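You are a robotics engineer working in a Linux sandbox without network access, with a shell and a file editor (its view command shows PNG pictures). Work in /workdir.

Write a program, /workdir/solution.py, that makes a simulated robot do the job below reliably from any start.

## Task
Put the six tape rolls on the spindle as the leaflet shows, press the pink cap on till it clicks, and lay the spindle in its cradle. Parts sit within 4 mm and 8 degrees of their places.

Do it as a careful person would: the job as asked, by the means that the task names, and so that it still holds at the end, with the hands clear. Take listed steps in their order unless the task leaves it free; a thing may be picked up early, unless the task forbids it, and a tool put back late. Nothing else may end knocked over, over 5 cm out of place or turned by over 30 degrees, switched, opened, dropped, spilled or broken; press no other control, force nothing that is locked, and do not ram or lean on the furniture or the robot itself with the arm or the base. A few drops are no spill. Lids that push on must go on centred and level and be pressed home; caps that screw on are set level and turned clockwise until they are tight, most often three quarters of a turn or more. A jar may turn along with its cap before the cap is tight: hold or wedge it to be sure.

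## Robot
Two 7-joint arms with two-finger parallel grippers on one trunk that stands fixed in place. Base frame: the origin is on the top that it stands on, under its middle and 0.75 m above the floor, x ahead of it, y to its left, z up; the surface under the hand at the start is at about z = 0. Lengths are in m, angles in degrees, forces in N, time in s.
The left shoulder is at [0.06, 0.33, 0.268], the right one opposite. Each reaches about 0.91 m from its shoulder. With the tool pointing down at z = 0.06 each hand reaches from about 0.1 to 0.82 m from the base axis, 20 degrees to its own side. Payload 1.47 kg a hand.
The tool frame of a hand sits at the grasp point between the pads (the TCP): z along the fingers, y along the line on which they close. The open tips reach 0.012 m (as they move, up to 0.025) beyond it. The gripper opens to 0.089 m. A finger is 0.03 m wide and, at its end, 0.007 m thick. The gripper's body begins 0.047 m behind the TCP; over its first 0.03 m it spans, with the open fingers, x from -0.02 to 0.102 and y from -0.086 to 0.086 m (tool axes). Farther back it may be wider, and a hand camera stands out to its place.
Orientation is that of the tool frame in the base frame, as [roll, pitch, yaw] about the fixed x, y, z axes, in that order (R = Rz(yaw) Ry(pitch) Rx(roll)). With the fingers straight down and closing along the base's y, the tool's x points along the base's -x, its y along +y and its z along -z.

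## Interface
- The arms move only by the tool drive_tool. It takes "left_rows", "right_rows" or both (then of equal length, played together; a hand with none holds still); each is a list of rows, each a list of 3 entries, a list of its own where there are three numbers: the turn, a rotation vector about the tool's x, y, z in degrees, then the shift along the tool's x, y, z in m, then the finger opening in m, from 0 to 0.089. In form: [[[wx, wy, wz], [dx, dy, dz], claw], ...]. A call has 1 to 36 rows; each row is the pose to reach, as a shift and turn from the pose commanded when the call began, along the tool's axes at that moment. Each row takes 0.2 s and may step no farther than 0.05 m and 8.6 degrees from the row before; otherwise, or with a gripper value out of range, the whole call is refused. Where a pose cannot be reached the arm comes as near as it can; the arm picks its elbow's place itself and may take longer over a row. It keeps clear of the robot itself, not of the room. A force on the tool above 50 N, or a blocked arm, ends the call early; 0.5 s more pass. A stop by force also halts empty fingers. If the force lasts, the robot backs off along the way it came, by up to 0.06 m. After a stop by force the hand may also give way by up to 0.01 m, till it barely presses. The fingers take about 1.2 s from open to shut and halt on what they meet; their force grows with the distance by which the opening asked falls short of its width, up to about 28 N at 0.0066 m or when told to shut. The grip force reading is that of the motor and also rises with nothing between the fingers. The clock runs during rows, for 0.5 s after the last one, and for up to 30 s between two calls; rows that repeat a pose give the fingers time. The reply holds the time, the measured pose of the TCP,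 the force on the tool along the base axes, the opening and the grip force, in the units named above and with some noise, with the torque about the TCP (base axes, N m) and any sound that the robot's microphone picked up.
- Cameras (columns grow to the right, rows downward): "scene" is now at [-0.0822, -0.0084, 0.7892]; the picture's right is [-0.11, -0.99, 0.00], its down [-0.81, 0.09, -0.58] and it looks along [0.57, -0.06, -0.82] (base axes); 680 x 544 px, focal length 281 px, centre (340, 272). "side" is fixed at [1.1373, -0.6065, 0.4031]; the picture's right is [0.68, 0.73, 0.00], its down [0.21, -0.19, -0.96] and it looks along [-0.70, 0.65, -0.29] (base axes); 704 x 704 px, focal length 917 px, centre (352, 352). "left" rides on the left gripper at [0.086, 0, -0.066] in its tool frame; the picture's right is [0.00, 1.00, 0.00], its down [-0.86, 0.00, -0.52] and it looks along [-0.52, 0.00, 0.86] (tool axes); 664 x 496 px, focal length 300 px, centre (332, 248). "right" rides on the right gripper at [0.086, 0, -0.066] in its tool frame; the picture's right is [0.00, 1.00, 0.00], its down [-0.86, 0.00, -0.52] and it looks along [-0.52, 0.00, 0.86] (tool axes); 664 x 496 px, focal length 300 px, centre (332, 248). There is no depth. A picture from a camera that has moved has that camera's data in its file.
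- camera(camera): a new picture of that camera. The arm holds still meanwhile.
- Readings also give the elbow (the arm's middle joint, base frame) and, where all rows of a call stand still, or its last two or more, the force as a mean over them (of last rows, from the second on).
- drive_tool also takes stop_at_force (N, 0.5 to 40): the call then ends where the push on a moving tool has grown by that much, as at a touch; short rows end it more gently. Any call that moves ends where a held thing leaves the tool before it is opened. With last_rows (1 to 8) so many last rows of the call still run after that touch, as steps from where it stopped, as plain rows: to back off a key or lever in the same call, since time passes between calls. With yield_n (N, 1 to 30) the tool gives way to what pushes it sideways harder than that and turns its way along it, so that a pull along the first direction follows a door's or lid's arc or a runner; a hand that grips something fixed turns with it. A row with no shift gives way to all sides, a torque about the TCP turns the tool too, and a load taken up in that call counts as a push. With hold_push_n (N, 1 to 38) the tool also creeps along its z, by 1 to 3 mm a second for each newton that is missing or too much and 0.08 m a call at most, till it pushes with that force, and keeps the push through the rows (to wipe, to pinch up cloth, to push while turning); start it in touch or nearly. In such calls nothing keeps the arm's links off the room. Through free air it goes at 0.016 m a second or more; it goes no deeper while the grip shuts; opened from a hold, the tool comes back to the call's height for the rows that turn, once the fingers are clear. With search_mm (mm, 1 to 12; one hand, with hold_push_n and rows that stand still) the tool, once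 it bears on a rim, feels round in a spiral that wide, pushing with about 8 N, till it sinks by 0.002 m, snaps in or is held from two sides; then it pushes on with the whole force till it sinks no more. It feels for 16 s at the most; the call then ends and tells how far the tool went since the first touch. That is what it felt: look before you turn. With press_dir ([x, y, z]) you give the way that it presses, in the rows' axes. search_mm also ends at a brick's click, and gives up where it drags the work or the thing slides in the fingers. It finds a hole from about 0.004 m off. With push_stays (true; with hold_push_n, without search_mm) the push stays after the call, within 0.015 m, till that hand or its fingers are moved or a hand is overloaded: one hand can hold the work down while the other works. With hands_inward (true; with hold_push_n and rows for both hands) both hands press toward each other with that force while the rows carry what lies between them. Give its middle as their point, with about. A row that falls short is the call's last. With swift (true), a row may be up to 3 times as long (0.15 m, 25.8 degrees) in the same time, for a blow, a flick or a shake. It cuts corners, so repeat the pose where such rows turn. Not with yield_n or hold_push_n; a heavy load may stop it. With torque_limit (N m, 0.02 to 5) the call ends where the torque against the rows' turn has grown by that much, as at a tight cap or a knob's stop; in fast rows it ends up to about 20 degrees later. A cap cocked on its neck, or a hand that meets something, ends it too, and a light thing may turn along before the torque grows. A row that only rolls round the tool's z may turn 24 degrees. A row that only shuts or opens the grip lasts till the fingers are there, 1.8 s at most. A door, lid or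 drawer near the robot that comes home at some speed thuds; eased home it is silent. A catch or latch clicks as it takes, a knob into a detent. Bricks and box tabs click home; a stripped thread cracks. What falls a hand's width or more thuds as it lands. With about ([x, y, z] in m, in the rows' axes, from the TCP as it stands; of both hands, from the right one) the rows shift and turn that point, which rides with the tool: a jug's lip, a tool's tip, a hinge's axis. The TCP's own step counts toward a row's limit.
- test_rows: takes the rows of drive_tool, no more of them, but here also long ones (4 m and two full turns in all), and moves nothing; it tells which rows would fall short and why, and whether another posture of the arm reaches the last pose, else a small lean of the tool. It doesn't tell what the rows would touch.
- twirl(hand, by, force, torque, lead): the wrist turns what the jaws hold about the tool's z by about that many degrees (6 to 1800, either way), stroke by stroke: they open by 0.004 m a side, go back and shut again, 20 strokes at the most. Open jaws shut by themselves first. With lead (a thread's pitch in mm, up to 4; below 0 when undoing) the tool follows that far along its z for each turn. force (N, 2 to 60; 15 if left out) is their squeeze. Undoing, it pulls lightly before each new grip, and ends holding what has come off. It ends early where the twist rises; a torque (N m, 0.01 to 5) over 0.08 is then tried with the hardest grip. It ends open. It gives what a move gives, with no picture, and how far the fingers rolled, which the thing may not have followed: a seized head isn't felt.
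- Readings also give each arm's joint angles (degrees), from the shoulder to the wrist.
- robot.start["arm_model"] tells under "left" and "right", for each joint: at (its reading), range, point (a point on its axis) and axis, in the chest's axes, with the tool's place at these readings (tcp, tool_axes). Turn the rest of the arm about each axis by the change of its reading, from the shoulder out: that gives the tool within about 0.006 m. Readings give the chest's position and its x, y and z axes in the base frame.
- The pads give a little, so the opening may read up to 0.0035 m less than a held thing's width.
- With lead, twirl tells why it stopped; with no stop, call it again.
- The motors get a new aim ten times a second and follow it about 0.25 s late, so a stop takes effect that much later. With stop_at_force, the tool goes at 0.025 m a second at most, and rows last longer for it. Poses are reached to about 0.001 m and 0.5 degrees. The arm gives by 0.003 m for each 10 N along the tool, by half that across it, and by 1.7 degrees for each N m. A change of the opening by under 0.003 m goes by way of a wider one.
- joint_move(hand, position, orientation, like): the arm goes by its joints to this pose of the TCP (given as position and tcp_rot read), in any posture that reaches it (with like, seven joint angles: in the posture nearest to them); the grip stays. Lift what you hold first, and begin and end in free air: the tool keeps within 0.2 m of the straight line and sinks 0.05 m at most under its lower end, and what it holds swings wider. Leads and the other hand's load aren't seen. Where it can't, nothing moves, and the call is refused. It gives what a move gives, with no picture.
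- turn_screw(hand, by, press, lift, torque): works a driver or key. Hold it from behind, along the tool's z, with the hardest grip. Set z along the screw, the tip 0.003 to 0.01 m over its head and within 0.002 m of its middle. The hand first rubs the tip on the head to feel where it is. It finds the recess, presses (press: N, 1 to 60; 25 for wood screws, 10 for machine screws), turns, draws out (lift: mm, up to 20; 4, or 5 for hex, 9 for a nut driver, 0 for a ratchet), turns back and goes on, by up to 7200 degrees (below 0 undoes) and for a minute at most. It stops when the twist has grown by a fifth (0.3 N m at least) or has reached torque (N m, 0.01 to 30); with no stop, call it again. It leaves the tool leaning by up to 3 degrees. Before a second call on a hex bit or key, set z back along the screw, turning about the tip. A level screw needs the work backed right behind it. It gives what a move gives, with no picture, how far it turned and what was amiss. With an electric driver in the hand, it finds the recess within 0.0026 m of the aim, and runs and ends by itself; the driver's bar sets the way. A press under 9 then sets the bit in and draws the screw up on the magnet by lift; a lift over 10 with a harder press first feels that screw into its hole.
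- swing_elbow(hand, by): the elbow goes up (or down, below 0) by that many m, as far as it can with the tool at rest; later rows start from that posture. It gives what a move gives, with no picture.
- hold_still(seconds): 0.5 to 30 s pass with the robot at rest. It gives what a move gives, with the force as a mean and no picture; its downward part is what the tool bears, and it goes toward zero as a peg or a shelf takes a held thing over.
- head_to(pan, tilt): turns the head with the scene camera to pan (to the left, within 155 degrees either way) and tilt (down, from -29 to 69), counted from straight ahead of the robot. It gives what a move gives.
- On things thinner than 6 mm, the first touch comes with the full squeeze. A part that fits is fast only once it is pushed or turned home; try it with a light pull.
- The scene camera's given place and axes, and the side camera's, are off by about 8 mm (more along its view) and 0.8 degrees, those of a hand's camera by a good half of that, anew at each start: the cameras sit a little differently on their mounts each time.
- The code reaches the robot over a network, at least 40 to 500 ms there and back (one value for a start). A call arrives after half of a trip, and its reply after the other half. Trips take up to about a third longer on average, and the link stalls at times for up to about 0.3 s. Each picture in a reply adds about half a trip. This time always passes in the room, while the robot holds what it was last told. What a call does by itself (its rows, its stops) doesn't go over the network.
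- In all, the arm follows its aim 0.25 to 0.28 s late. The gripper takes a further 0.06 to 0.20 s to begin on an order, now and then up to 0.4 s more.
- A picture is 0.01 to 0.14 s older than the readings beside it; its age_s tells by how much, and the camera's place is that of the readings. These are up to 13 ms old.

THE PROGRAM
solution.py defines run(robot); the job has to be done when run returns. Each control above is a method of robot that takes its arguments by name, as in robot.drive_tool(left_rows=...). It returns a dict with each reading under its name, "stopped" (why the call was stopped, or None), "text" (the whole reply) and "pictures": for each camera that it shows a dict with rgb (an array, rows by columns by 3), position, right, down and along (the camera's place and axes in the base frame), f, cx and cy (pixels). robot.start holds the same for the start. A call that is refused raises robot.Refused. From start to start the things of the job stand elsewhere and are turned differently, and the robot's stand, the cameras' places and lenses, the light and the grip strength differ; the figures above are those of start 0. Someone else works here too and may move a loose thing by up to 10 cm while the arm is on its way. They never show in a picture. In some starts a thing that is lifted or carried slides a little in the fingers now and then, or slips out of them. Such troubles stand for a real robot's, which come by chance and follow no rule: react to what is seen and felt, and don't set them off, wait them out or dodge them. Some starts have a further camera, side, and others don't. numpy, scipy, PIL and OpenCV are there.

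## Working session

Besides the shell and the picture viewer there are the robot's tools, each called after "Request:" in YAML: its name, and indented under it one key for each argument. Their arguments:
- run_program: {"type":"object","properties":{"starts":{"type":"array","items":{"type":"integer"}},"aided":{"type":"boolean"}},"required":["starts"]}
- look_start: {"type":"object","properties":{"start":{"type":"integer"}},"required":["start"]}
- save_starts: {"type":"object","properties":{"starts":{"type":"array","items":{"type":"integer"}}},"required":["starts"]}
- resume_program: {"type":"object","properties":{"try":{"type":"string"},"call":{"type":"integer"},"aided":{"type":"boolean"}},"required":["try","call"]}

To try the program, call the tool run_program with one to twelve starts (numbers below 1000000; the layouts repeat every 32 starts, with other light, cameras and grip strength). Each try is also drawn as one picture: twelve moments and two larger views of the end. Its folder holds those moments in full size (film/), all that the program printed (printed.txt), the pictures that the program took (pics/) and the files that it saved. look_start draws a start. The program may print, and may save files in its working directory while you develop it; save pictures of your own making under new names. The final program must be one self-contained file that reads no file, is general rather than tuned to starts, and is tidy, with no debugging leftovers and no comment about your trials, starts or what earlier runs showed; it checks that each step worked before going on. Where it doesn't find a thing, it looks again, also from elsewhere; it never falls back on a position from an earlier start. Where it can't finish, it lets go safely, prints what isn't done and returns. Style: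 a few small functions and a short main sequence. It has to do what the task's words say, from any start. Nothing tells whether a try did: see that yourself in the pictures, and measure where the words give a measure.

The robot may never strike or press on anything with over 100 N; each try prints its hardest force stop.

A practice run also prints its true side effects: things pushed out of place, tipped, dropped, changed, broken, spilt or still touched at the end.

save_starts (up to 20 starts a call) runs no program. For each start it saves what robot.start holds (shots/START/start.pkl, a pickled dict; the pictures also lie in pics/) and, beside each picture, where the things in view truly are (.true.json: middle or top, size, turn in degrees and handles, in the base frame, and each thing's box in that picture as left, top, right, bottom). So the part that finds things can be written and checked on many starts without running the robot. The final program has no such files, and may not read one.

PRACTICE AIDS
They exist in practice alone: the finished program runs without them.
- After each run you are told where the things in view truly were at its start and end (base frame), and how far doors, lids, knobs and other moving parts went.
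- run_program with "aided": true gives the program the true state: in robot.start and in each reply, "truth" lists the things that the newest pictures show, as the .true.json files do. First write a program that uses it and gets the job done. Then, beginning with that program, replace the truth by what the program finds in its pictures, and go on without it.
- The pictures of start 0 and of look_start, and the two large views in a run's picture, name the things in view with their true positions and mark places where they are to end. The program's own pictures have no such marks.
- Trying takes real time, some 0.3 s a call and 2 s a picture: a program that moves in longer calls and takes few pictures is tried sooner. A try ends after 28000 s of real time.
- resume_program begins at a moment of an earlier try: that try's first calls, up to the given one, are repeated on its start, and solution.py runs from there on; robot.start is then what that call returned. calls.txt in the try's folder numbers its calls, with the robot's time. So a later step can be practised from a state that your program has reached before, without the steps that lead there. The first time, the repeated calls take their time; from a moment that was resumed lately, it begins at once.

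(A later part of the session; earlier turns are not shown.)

Request:
run_program:
  starts: [128,131,134,137,140,143,146,149,151,154,157,159]

```text
start 128: the program ran to its end; ended at 567 s after 319 calls; force stops 0; side effects: none; picture: runs/027_start128/film.png
truly, at the start (base frame, m): wooden cradle middle [0.54, -0.013, 0.036], turned 59.0 degrees; tape spindle middle [0.442, -0.145, 0.025], turned -159.0 degrees; red tape roll middle [0.356, 0.174, 0.016], turned -28.0 degrees; orange tape roll middle [0.333, -0.219, 0.016], turned 116.0 degrees; yellow tape roll middle [0.618, -0.139, 0.008], turned -96.0 degrees; green tape roll middle [0.495, -0.311, 0.013], turned -26.0 degrees; blue tape roll middle [0.435, 0.052, 0.016], turned -7.0 degrees; purple tape roll middle [0.549, 0.13, 0.016], turned -133.0 degrees; end cap middle [0.459, 0.229, 0.01], turned -120.0 degrees; rack leaflet middle [0.18, -0.045, 0.133], turned 92.0 degrees; tape board middle [0.45, -0.04, 0.012], turned 90.0 degrees
truly, at the end (base frame, m): wooden cradle middle [0.54, -0.013, 0.036], turned 59.0 degrees; tape spindle middle [0.541, -0.013, 0.052], turned -31.0 degrees; red tape roll middle [0.56, 0.02, 0.051], turned -31.0 degrees; orange tape roll middle [0.552, 0.006, 0.051], turned 148.0 degrees; yellow tape roll middle [0.544, -0.008, 0.051], turned -31.0 degrees; green tape roll middle [0.537, -0.02, 0.051], turned -31.0 degrees; blue tape roll middle [0.529, -0.033, 0.051], turned -31.0 degrees; purple tape roll middle [0.521, -0.046, 0.051], turned 149.0 degrees; end cap middle [0.515, -0.056, 0.052], turned 149.0 degrees; tape board middle [0.45, -0.04, 0.012], turned 90.0 degrees

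start 131: the program ran to its end; ended at 667 s after 315 calls; force stops 0; side effects: none; picture: runs/027_start131/film.png
truly, at the start (base frame, m): wooden cradle middle [0.397, 0.331, 0.033], turned 114.0 degrees; tape spindle middle [0.537, 0.051, 0.075], turned -177.0 degrees; red tape roll middle [0.616, 0.007, 0.008], turned 164.0 degrees; orange tape roll middle [0.349, -0.141, 0.016], turned 151.0 degrees; yellow tape roll middle [0.358, 0.158, 0.016], turned -128.0 degrees; green tape roll middle [0.59, -0.12, 0.013], turned 19.0 degrees; blue tape roll middle [0.569, 0.173, 0.016], turned 47.0 degrees; purple tape roll middle [0.579, 0.31, 0.014], turned -164.0 degrees; end cap middle [0.367, -0.063, 0.012], turned -105.0 degrees; rack leaflet middle [0.196, -0.065, 0.133], turned 92.0 degrees; tape board middle [0.45, 0.06, 0.012], turned 90.0 degrees
truly, at the end (base frame, m): wooden cradle middle [0.397, 0.332, 0.033], turned 114.0 degrees; tape spindle middle [0.397, 0.333, 0.049], turned -152.0 degrees; red tape roll middle [0.381, 0.368, 0.045], turned -161.0 degrees; orange tape roll middle [0.388, 0.353, 0.046], turned -152.0 degrees; yellow tape roll middle [0.394, 0.339, 0.048], turned -151.0 degrees; green tape roll middle [0.4, 0.325, 0.049], turned 39.0 degrees; blue tape roll middle [0.406, 0.311, 0.05], turned 25.0 degrees; purple tape roll middle [0.412, 0.297, 0.051], turned -151.0 degrees; end cap middle [0.417, 0.287, 0.053], turned 14.0 degrees; tape board middle [0.45, 0.06, 0.012], turned 90.0 degrees; rack leaflet middle [0.196, -0.065, 0.133], turned 92.0 degrees

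start 134: the program ran to its end; ended at 629 s after 335 calls; force stops 0; side effects: none; picture: runs/027_start134/film.png
truly, at the start (base frame, m): wooden cradle middle [0.391, -0.197, 0.036], turned -152.0 degrees; tape spindle middle [0.35, 0.268, 0.075], turned 4.0 degrees; red tape roll middle [0.526, 0.189, 0.016], turned -47.0 degrees; orange tape roll middle [0.317, 0.184, 0.015], turned 145.0 degrees; yellow tape roll middle [0.577, 0.281, 0.016], turned 64.0 degrees; green tape roll middle [0.557, -0.291, 0.008], turned 178.0 degrees; blue tape roll middle [0.492, -0.053, 0.016], turned 0.0 degrees; purple tape roll middle [0.352, 0.091, 0.016], turned 48.0 degrees; end cap middle [0.472, 0.044, 0.012], turned 1.0 degrees; tape board middle [0.45, 0.06, 0.012], turned 90.0 degrees; rack leaflet middle [0.175, 0.06, 0.133], turned 90.0 degrees
truly, at the end (base frame, m): wooden cradle middle [0.391, -0.197, 0.036], turned -152.0 degrees; tape spindle middle [0.391, -0.197, 0.052], turned 118.0 degrees; red tape roll middle [0.358, -0.216, 0.051], turned 118.0 degrees; orange tape roll middle [0.372, -0.208, 0.051], turned 118.0 degrees; yellow tape roll middle [0.386, -0.201, 0.051], turned -62.0 degrees; green tape roll middle [0.399, -0.194, 0.051], turned 118.0 degrees; blue tape roll middle [0.412, -0.186, 0.051], turned -62.0 degrees; purple tape roll middle [0.425, -0.179, 0.051], turned -62.0 degrees; end cap middle [0.436, -0.174, 0.052], turned -62.0 degrees; tape board middle [0.45, 0.06, 0.012], turned 90.0 degrees

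start 137: the program ran to its end; ended at 618 s after 319 calls; force stops 0; side effects: none; picture: runs/027_start137/film.png
truly, at the start (base frame, m): wooden cradle middle [0.48, -0.011, 0.036], turned -84.0 degrees; tape spindle middle [0.553, 0.174, 0.075], turned -155.0 degrees; red tape roll middle [0.593, 0.058, 0.013], turned -161.0 degrees; orange tape roll middle [0.596, -0.028, 0.012], turned -70.0 degrees; yellow tape roll middle [0.367, 0.178, 0.016], turned 176.0 degrees; green tape roll middle [0.317, -0.209, 0.015], turned 28.0 degrees; blue tape roll middle [0.434, -0.16, 0.016], turned -154.0 degrees; purple tape roll middle [0.573, 0.252, 0.008], turned 97.0 degrees; end cap middle [0.315, -0.039, 0.01], turned 46.0 degrees; tape board middle [0.45, -0.04, 0.012], turned 90.0 degrees; rack leaflet middle [0.175, -0.04, 0.133], turned 90.0 degrees
truly, at the end (base frame, m): wooden cradle middle [0.48, -0.011, 0.036], turned -84.0 degrees; tape spindle middle [0.479, -0.011, 0.052], turned 6.0 degrees; red tape roll middle [0.484, -0.05, 0.051], turned 6.0 degrees; orange tape roll middle [0.482, -0.033, 0.051], turned -173.0 degrees; yellow tape roll middle [0.48, -0.018, 0.051], turned 6.0 degrees; green tape roll middle [0.479, -0.003, 0.051], turned -174.0 degrees; blue tape roll middle [0.477, 0.012, 0.051], turned 6.0 degrees; purple tape roll middle [0.475, 0.027, 0.051], turned -174.0 degrees; end cap middle [0.474, 0.039, 0.052], turned -174.0 degrees; tape board middle [0.45, -0.04, 0.012], turned 90.0 degrees

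start 140: the program ran to its end; ended at 604 s after 313 calls; force stops 0; side effects: none; picture: runs/027_start140/film.png
truly, at the start (base frame, m): wooden cradle middle [0.516, -0.04, 0.036], turned 90.0 degrees; tape spindle middle [0.481, -0.187, 0.075], turned 46.0 degrees; red tape roll middle [0.608, 0.135, 0.008], turned 15.0 degrees; orange tape roll middle [0.63, 0.058, 0.008], turned 120.0 degrees; yellow tape roll middle [0.595, -0.029, 0.012], turned -91.0 degrees; green tape roll middle [0.593, -0.235, 0.013], turned 102.0 degrees; blue tape roll middle [0.328, -0.25, 0.016], turned -89.0 degrees; purple tape roll middle [0.629, -0.105, 0.008], turned -135.0 degrees; end cap middle [0.315, 0.027, 0.011], turned -100.0 degrees; rack leaflet middle [0.175, 0.033, 0.133], turned 91.0 degrees; tape board middle [0.45, -0.04, 0.012], turned 90.0 degrees
truly, at the end (base frame, m): wooden cradle middle [0.516, -0.04, 0.036], turned 90.0 degrees; tape spindle middle [0.517, -0.04, 0.052], turned 0.0 degrees; red tape roll middle [0.517, -0.001, 0.051], turned 0.0 degrees; orange tape roll middle [0.517, -0.018, 0.051], turned 180.0 degrees; yellow tape roll middle [0.517, -0.033, 0.051], turned -1.0 degrees; green tape roll middle [0.517, -0.048, 0.051], turned 180.0 degrees; blue tape roll middle [0.516, -0.063, 0.051], turned 0.0 degrees; purple tape roll middle [0.517, -0.078, 0.051], turned 180.0 degrees; end cap middle [0.517, -0.09, 0.052], turned 180.0 degrees; tape board middle [0.45, -0.04, 0.012], turned 90.0 degrees

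start 143: the program ran to its end; ended at 580 s after 321 calls; force stops 0; side effects: none; picture: runs/027_start143/film.png
truly, at the start (base frame, m): wooden cradle middle [0.466, -0.084, 0.036], turned 89.0 degrees; tape spindle middle [0.322, -0.003, 0.075], turned 166.0 degrees; red tape roll middle [0.348, 0.172, 0.016], turned -36.0 degrees; orange tape roll middle [0.402, -0.298, 0.016], turned -4.0 degrees; yellow tape roll middle [0.503, -0.204, 0.016], turned 40.0 degrees; green tape roll middle [0.329, -0.207, 0.016], turned 154.0 degrees; blue tape roll middle [0.533, -0.333, 0.008], turned -177.0 degrees; purple tape roll middle [0.37, -0.116, 0.016], turned -129.0 degrees; end cap middle [0.591, -0.03, 0.009], turned -134.0 degrees; tape board middle [0.45, -0.04, 0.012], turned 90.0 degrees; rack leaflet middle [0.172, -0.014, 0.133], turned 91.0 degrees
truly, at the end (base frame, m): wooden cradle middle [0.466, -0.084, 0.036], turned 90.0 degrees; tape spindle middle [0.466, -0.083, 0.052], turned 180.0 degrees; red tape roll middle [0.466, -0.122, 0.051], turned 180.0 degrees; orange tape roll middle [0.466, -0.106, 0.051], turned -1.0 degrees; yellow tape roll middle [0.466, -0.09, 0.051], turned -1.0 degrees; green tape roll middle [0.466, -0.075, 0.051], turned 179.0 degrees; blue tape roll middle [0.466, -0.06, 0.051], turned 179.0 degrees; purple tape roll middle [0.466, -0.045, 0.051], turned 179.0 degrees; end cap middle [0.466, -0.033, 0.052], turned 180.0 degrees; tape board middle [0.45, -0.04, 0.012], turned 90.0 degrees

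start 146: the program ran to its end; ended at 574 s after 316 calls; force stops 0; side effects: none; picture: runs/027_start146/film.png
truly, at the start (base frame, m): wooden cradle middle [0.492, -0.132, 0.036], turned 156.0 degrees; tape spindle middle [0.367, 0.1, 0.075], turned 124.0 degrees; red tape roll middle [0.567, -0.018, 0.016], turned 29.0 degrees; orange tape roll middle [0.314, -0.147, 0.014], turned 110.0 degrees; yellow tape roll middle [0.569, 0.091, 0.016], turned 54.0 degrees; green tape roll middle [0.473, -0.264, 0.016], turned -16.0 degrees; blue tape roll middle [0.443, 0.071, 0.016], turned 162.0 degrees; purple tape roll middle [0.399, 0.198, 0.016], turned 159.0 degrees; end cap middle [0.311, -0.055, 0.01], turned -10.0 degrees; tape board middle [0.45, -0.04, 0.012], turned 90.0 degrees; rack leaflet middle [0.175, -0.04, 0.133], turned 90.0 degrees
truly, at the end (base frame, m): wooden cradle middle [0.492, -0.133, 0.036], turned 155.0 degrees; tape spindle middle [0.491, -0.132, 0.052], turned -114.0 degrees; red tape roll middle [0.526, -0.148, 0.051], turned 66.0 degrees; orange tape roll middle [0.512, -0.141, 0.051], turned 66.0 degrees; yellow tape roll middle [0.498, -0.135, 0.051], turned 65.0 degrees; green tape roll middle [0.484, -0.129, 0.051], turned 65.0 degrees; blue tape roll middle [0.47, -0.122, 0.051], turned -115.0 degrees; purple tape roll middle [0.456, -0.116, 0.051], turned -114.0 degrees; end cap middle [0.446, -0.111, 0.052], turned 66.0 degrees; tape board middle [0.45, -0.04, 0.012], turned 90.0 degrees

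start 149: the program ran to its end; ended at 568 s after 316 calls; force stops 0; side effects: none; picture: runs/027_start149/film.png
truly, at the start (base frame, m): wooden cradle middle [0.598, -0.198, 0.033], turned 101.0 degrees; tape spindle middle [0.453, -0.19, 0.075], turned -22.0 degrees; red tape roll middle [0.59, 0.193, 0.013], turned -152.0 degrees; orange tape roll middle [0.321, -0.137, 0.016], turned -74.0 degrees; yellow tape roll middle [0.585, 0.098, 0.014], turned -9.0 degrees; green tape roll middle [0.609, 0.004, 0.008], turned -17.0 degrees; blue tape roll middle [0.494, -0.315, 0.012], turned 107.0 degrees; purple tape roll middle [0.424, 0.058, 0.016], turned 34.0 degrees; end cap middle [0.335, 0.168, 0.012], turned -41.0 degrees; tape board middle [0.45, -0.04, 0.012], turned 90.0 degrees; rack leaflet middle [0.173, -0.039, 0.133], turned 92.0 degrees
truly, at the end (base frame, m): wooden cradle middle [0.598, -0.198, 0.033], turned 101.0 degrees; tape spindle middle [0.601, -0.197, 0.048], turned 11.0 degrees; red tape roll middle [0.608, -0.235, 0.047], turned 110.0 degrees; orange tape roll middle [0.605, -0.22, 0.047], turned -166.0 degrees; yellow tape roll middle [0.602, -0.204, 0.047], turned 10.0 degrees; green tape roll middle [0.599, -0.189, 0.047], turned 10.0 degrees; blue tape roll middle [0.596, -0.174, 0.048], turned -169.0 degrees; purple tape roll middle [0.593, -0.159, 0.048], turned 12.0 degrees; end cap middle [0.591, -0.148, 0.049], turned -73.0 degrees; tape board middle [0.45, -0.04, 0.012], turned 90.0 degrees

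start 151: the program ran to its end; ended at 748 s after 417 calls; force stops 0; side effects: none; picture: runs/027_start151/film.png
truly, at the start (base frame, m): wooden cradle middle [0.516, -0.04, 0.036], turned 90.0 degrees; tape spindle middle [0.348, 0.027, 0.075], turned 33.0 degrees; red tape roll middle [0.49, 0.253, 0.008], turned 21.0 degrees; orange tape roll middle [0.345, -0.25, 0.016], turned -75.0 degrees; yellow tape roll middle [0.414, -0.111, 0.016], turned 106.0 degrees; green tape roll middle [0.59, -0.022, 0.013], turned -100.0 degrees; blue tape roll middle [0.579, -0.143, 0.016], turned 81.0 degrees; purple tape roll middle [0.499, 0.134, 0.016], turned -141.0 degrees; end cap middle [0.576, 0.147, 0.012], turned 176.0 degrees; rack leaflet middle [0.19, 0.027, 0.133], turned 94.0 degrees; tape board middle [0.45, -0.04, 0.012], turned 90.0 degrees
truly, at the end (base frame, m): wooden cradle middle [0.516, -0.04, 0.036], turned 90.0 degrees; tape spindle middle [0.516, -0.041, 0.052], turned 0.0 degrees; red tape roll middle [0.516, -0.003, 0.051], turned 0.0 degrees; orange tape roll middle [0.516, -0.018, 0.051], turned 0.0 degrees; yellow tape roll middle [0.516, -0.034, 0.051], turned 180.0 degrees; green tape roll middle [0.516, -0.049, 0.051], turned 0.0 degrees; blue tape roll middle [0.515, -0.065, 0.051], turned 180.0 degrees; purple tape roll middle [0.516, -0.08, 0.051], turned 180.0 degrees; end cap middle [0.516, -0.091, 0.052], turned 0.0 degrees; tape board middle [0.45, -0.04, 0.012], turned 90.0 degrees
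Setback: the spindle is not in the fingers.
Setback: the pink cap is not in the fingers.

start 154: the program ran to its end; ended at 619 s after 337 calls; force stops 0; side effects: none; picture: runs/027_start154/film.png
truly, at the start (base frame, m): wooden cradle middle [0.426, 0.036, 0.036], turned 175.0 degrees; tape spindle middle [0.608, -0.015, 0.067], turned 12.0 degrees; red tape roll middle [0.528, 0.309, 0.016], turned -81.0 degrees; orange tape roll middle [0.433, 0.165, 0.016], turned 20.0 degrees; yellow tape roll middle [0.525, 0.443, 0.008], turned -147.0 degrees; green tape roll middle [0.458, -0.129, 0.008], turned 49.0 degrees; blue tape roll middle [0.398, 0.248, 0.016], turned -105.0 degrees; purple tape roll middle [0.593, 0.131, 0.013], turned 156.0 degrees; end cap middle [0.595, 0.4, 0.009], turned 110.0 degrees; rack leaflet middle [0.193, 0.029, 0.133], turned 93.0 degrees; tape board middle [0.45, 0.16, 0.012], turned 90.0 degrees
truly, at the end (base frame, m): wooden cradle middle [0.426, 0.036, 0.036], turned 175.0 degrees; tape spindle middle [0.425, 0.036, 0.052], turned 85.0 degrees; red tape roll middle [0.463, 0.033, 0.051], turned -95.0 degrees; orange tape roll middle [0.448, 0.034, 0.051], turned 85.0 degrees; yellow tape roll middle [0.433, 0.035, 0.051], turned -95.0 degrees; green tape roll middle [0.417, 0.037, 0.051], turned -95.0 degrees; blue tape roll middle [0.402, 0.038, 0.051], turned -95.0 degrees; purple tape roll middle [0.387, 0.039, 0.051], turned -95.0 degrees; end cap middle [0.375, 0.041, 0.052], turned -95.0 degrees; tape board middle [0.45, 0.16, 0.012], turned 90.0 degrees

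start 157: the program ran to its end; ended at 604 s after 321 calls; force stops 0; side effects: none; picture: runs/027_start157/film.png
truly, at the start (base frame, m): wooden cradle middle [0.439, -0.367, 0.033], turned 3.0 degrees; tape spindle middle [0.513, -0.173, 0.075], turned -102.0 degrees; red tape roll middle [0.581, 0.181, 0.012], turned -81.0 degrees; orange tape roll middle [0.357, -0.159, 0.016], turned 61.0 degrees; yellow tape roll middle [0.365, 0.089, 0.016], turned -179.0 degrees; green tape roll middle [0.593, -0.096, 0.013], turned -26.0 degrees; blue tape roll middle [0.575, -0.257, 0.016], turned -14.0 degrees; purple tape roll middle [0.429, 0.181, 0.013], turned -122.0 degrees; end cap middle [0.617, 0.035, 0.004], turned -53.0 degrees; tape board middle [0.45, -0.09, 0.012], turned 90.0 degrees; rack leaflet middle [0.185, -0.04, 0.133], turned 86.0 degrees
truly, at the end (base frame, m): wooden cradle middle [0.44, -0.367, 0.033], turned 2.0 degrees; tape spindle middle [0.441, -0.37, 0.048], turned 92.0 degrees; red tape roll middle [0.402, -0.372, 0.047], turned -88.0 degrees; orange tape roll middle [0.417, -0.371, 0.047], turned 92.0 degrees; yellow tape roll middle [0.432, -0.37, 0.047], turned -88.0 degrees; green tape roll middle [0.448, -0.369, 0.047], turned 92.0 degrees; blue tape roll middle [0.464, -0.369, 0.047], turned 92.0 degrees; purple tape roll middle [0.479, -0.368, 0.047], turned -88.0 degrees; end cap middle [0.491, -0.368, 0.048], turned 92.0 degrees; tape board middle [0.45, -0.09, 0.012], turned 90.0 degrees

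start 159: the program ran to its end; ended at 653 s after 317 calls; force stops 0; side effects: none; picture: runs/027_start159/film.png
truly, at the start (base frame, m): wooden cradle middle [0.596, -0.09, 0.033], turned -107.0 degrees; tape spindle middle [0.467, -0.308, 0.067], turned 128.0 degrees; red tape roll middle [0.455, -0.014, 0.016], turned -72.0 degrees; orange tape roll middle [0.357, 0.168, 0.016], turned -176.0 degrees; yellow tape roll middle [0.495, 0.063, 0.016], turned -54.0 degrees; green tape roll middle [0.562, -0.335, 0.008], turned -137.0 degrees; blue tape roll middle [0.445, -0.152, 0.016], turned 147.0 degrees; purple tape roll middle [0.621, 0.057, 0.008], turned 175.0 degrees; end cap middle [0.336, -0.192, 0.012], turned 134.0 degrees; rack leaflet middle [0.173, 0.028, 0.133], turned 86.0 degrees; tape board middle [0.45, -0.04, 0.012], turned 90.0 degrees
truly, at the end (base frame, m): wooden cradle middle [0.596, -0.09, 0.033], turned -107.0 degrees; tape spindle middle [0.598, -0.09, 0.048], turned -19.0 degrees; red tape roll middle [0.609, -0.054, 0.046], turned -14.0 degrees; orange tape roll middle [0.605, -0.068, 0.046], turned -48.0 degrees; yellow tape roll middle [0.6, -0.084, 0.047], turned 37.0 degrees; green tape roll middle [0.595, -0.098, 0.048], turned 118.0 degrees; blue tape roll middle [0.591, -0.112, 0.048], turned -18.0 degrees; purple tape roll middle [0.586, -0.127, 0.049], turned -19.0 degrees; end cap middle [0.583, -0.138, 0.05], turned 174.0 degrees; tape board middle [0.45, -0.04, 0.012], turned 90.0 degrees
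```

View /workdir/runs/027_start151/film.png

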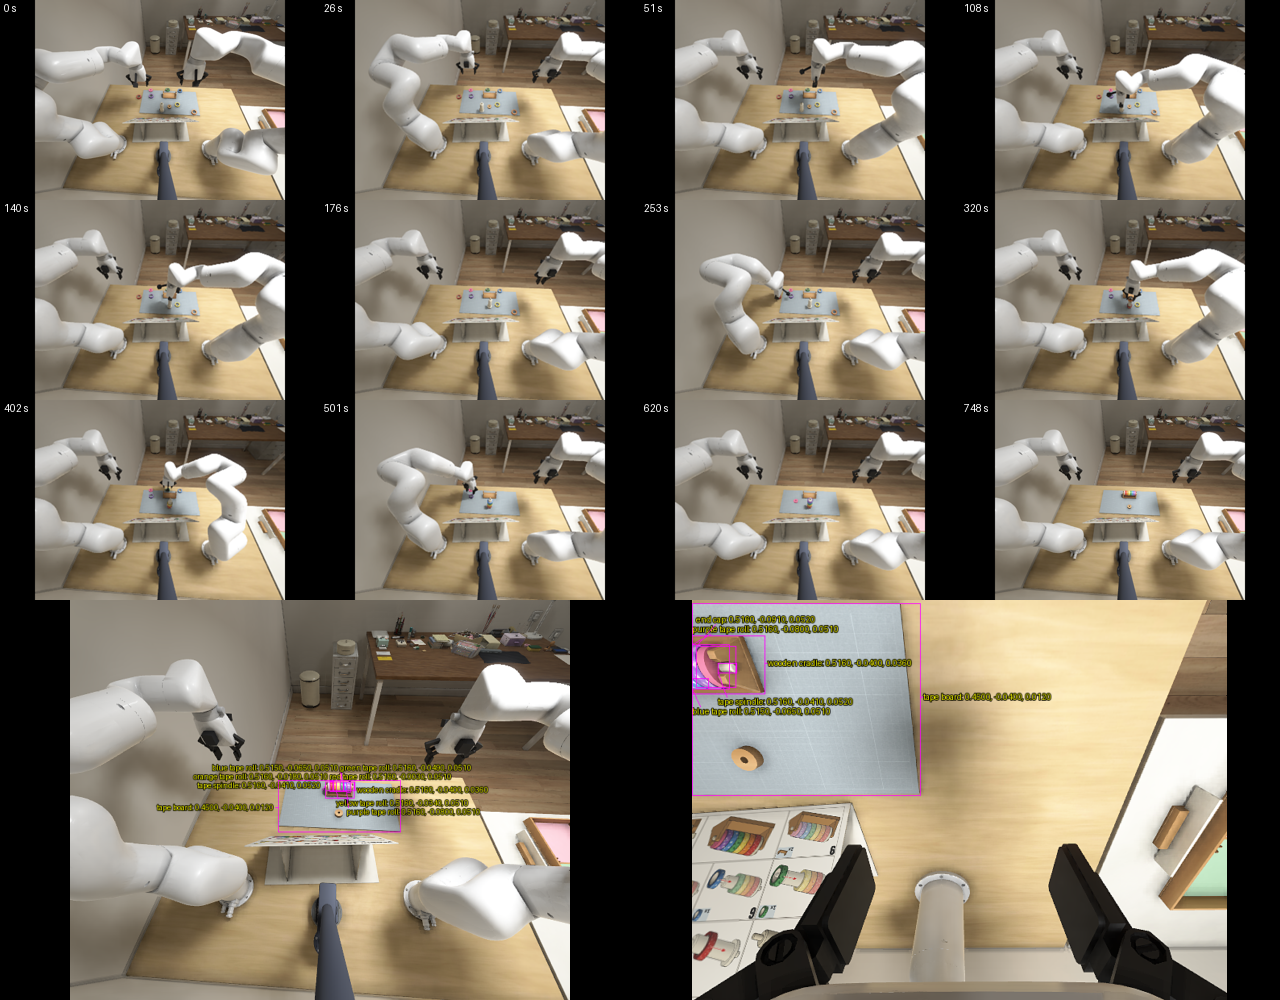

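View /workdir/runs/027_start131/film.png

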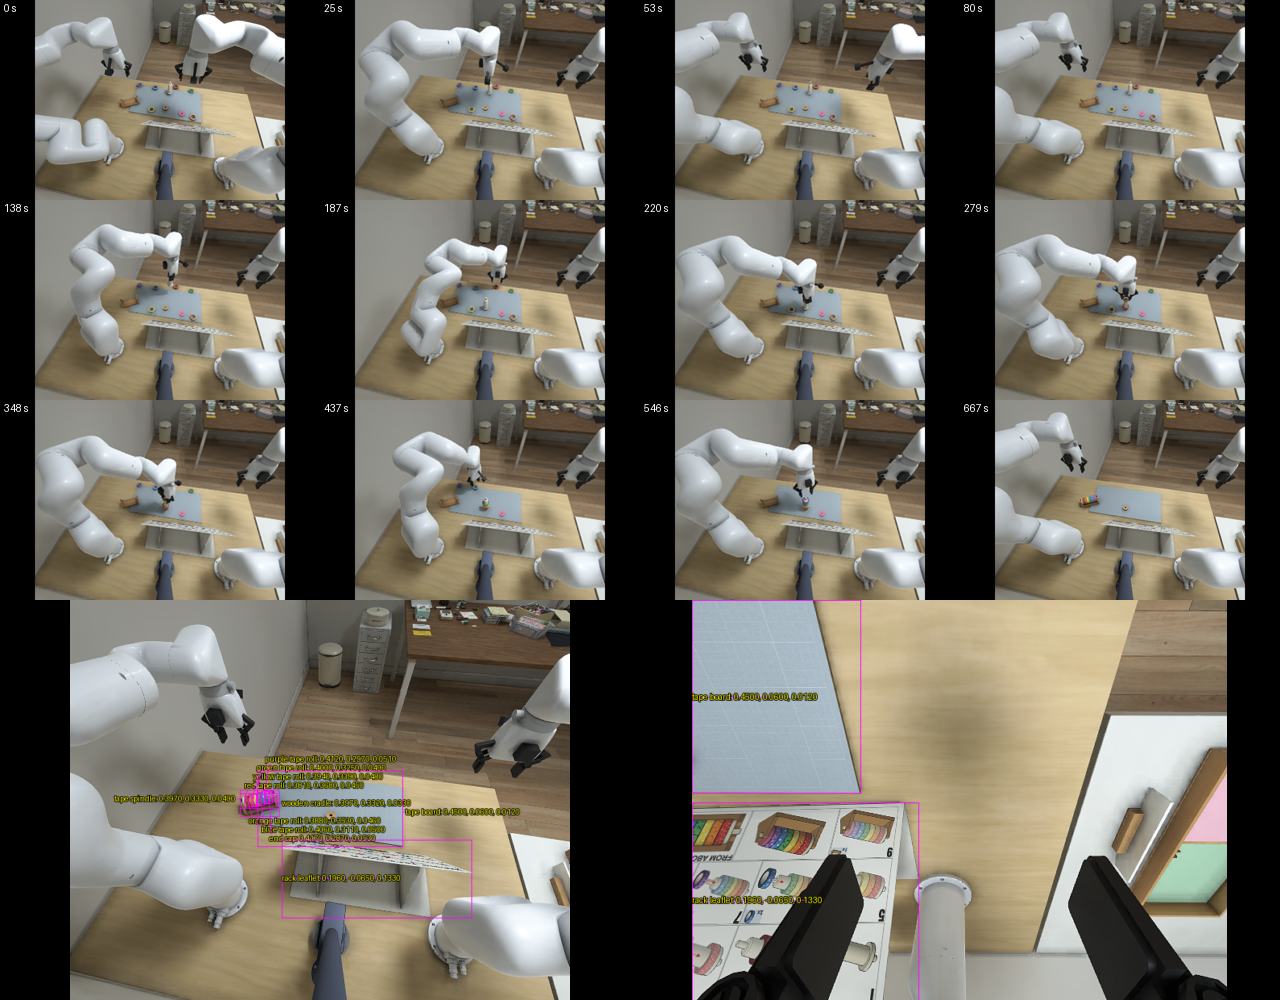

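```bash
cd /workdir/runs; ls 027_start151 027_start151/film; head -5 027_start151/calls.txt; grep -n -i "thud\|snap\|click\|pop\|stopped\|left the" 027_start151/calls.txt | cut -c1-220 | head -40; df -h /workdir | tail -1
```

```text
027_start151:
calls.txt
film
film.png
pics
printed.txt
solution.py

027_start151/film:
00_0s.png
01_26s.png
02_51s.png
03_108s.png
04_140s.png
05_176s.png
06_253s.png
07_320s.png
08_402s.png
09_501s.png
10_620s.png
11_748s.png
1 1.2 s drive_tool
2 2.2 s drive_tool
3 4.7 s joint_move
4 6.8 s joint_move
5 9.5 s joint_move
/dev/vda        252G  5.4G   76G   7% /
```

```bash
cd /workdir/runs/027_start151; ls pics | grep png | tr '\n' ' ' | cut -c1-2500; echo; cat printed.txt; sed -n '56,75p' calls.txt
```

```text
000_left.png 000_right.png 000_scene.png 000_side.png 014_left.png 017_left.png 021_left.png 024_left.png 028_left.png 033_left.png 039_right.png 043_right.png 046_right.png 050_right.png 053_right.png 058_right.png 062_right.png 065_right.png 069_right.png 078_right.png 081_right.png 087_right.png 099_left.png 103_left.png 106_left.png 110_left.png 113_left.png 118_left.png 123_right.png 127_right.png 130_right.png 133_right.png 137_right.png 141_right.png 145_left.png 148_left.png 151_left.png 159_left.png 162_left.png 168_left.png 172_left.png 178_right.png 181_right.png 184_right.png 192_right.png 195_right.png 201_right.png 205_right.png 210_right.png 213_right.png 216_right.png 224_right.png 227_right.png 232_right.png 237_right.png 243_right.png 246_right.png 250_right.png 257_right.png 260_right.png 266_right.png 270_right.png 274_right.png 278_right.png 281_right.png 288_right.png 291_right.png 297_right.png 301_right.png 307_left.png 311_left.png 314_left.png 321_left.png 324_left.png 330_left.png 334_left.png 337_left.png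 340_left.png 343_left.png 357_left.png 360_left.png 363_left.png 367_left.png 370_left.png 373_left.png 378_right.png 381_right.png 384_right.png 387_right.png 390_right.png 394_right.png 397_left.png 400_left.png 403_left.png 411_left.png 414_left.png 419_left.png 425_left.png 431_left.png 434_left.png 437_left.png 445_left.png 448_left.png 454_left.png 458_left.png 

Setback: the spindle is not in the fingers.
Setback: the pink cap is not in the fingers.
56 109.5 s hold_still
57 109.6 s camera
58 112.9 s drive_tool
59 114.5 s drive_tool
60 116.3 s drive_tool
61 119.1 s drive_tool
62 120.1 s joint_move
63 121.2 s hold_still
64 121.3 s camera
65 126.4 s drive_tool
66 127.6 s hold_still
67 127.7 s camera
68 132.4 s drive_tool
69 135.2 s drive_tool
70 136.8 s drive_tool
71 137.9 s hold_still
72 138.1 s camera
73 140.4 s drive_tool
74 142.1 s drive_tool
75 143.1 s drive_tool
```

```bash
cd /workdir/runs/027_start151/pics; python3 -c "
import cv2, numpy as np
names=['078_right','081_right','087_right','337_left','340_left','343_left','360_left','448_left','458_left']
ims=[]
for n in names:
    im=cv2.imread(n+'.png'); im=cv2.resize(im,(520,388)); cv2.putText(im,n,(5,20),0,0.7,(0,0,255),2); ims.append(im)
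cv2.imwrite('/workdir/pics/m.png',np.vstack([np.hstack(ims[i:i+3]) for i in (0,3,6)]))
"
cd /workdir/runs/027_start151/pics; python3 -c "
import cv2, numpy as np
a=cv2.imread('000_side.png'); print(a.shape)
b=cv2.imread('014_left.png'); c=cv2.imread('039_right.png')
b=cv2.resize(cv2.rotate(b,cv2.ROTATE_180),(942,704)); 
cv2.imwrite('/workdir/pics/m2.png',np.hstack([a,b]))
"
```

```text
(704, 704, 3)
```

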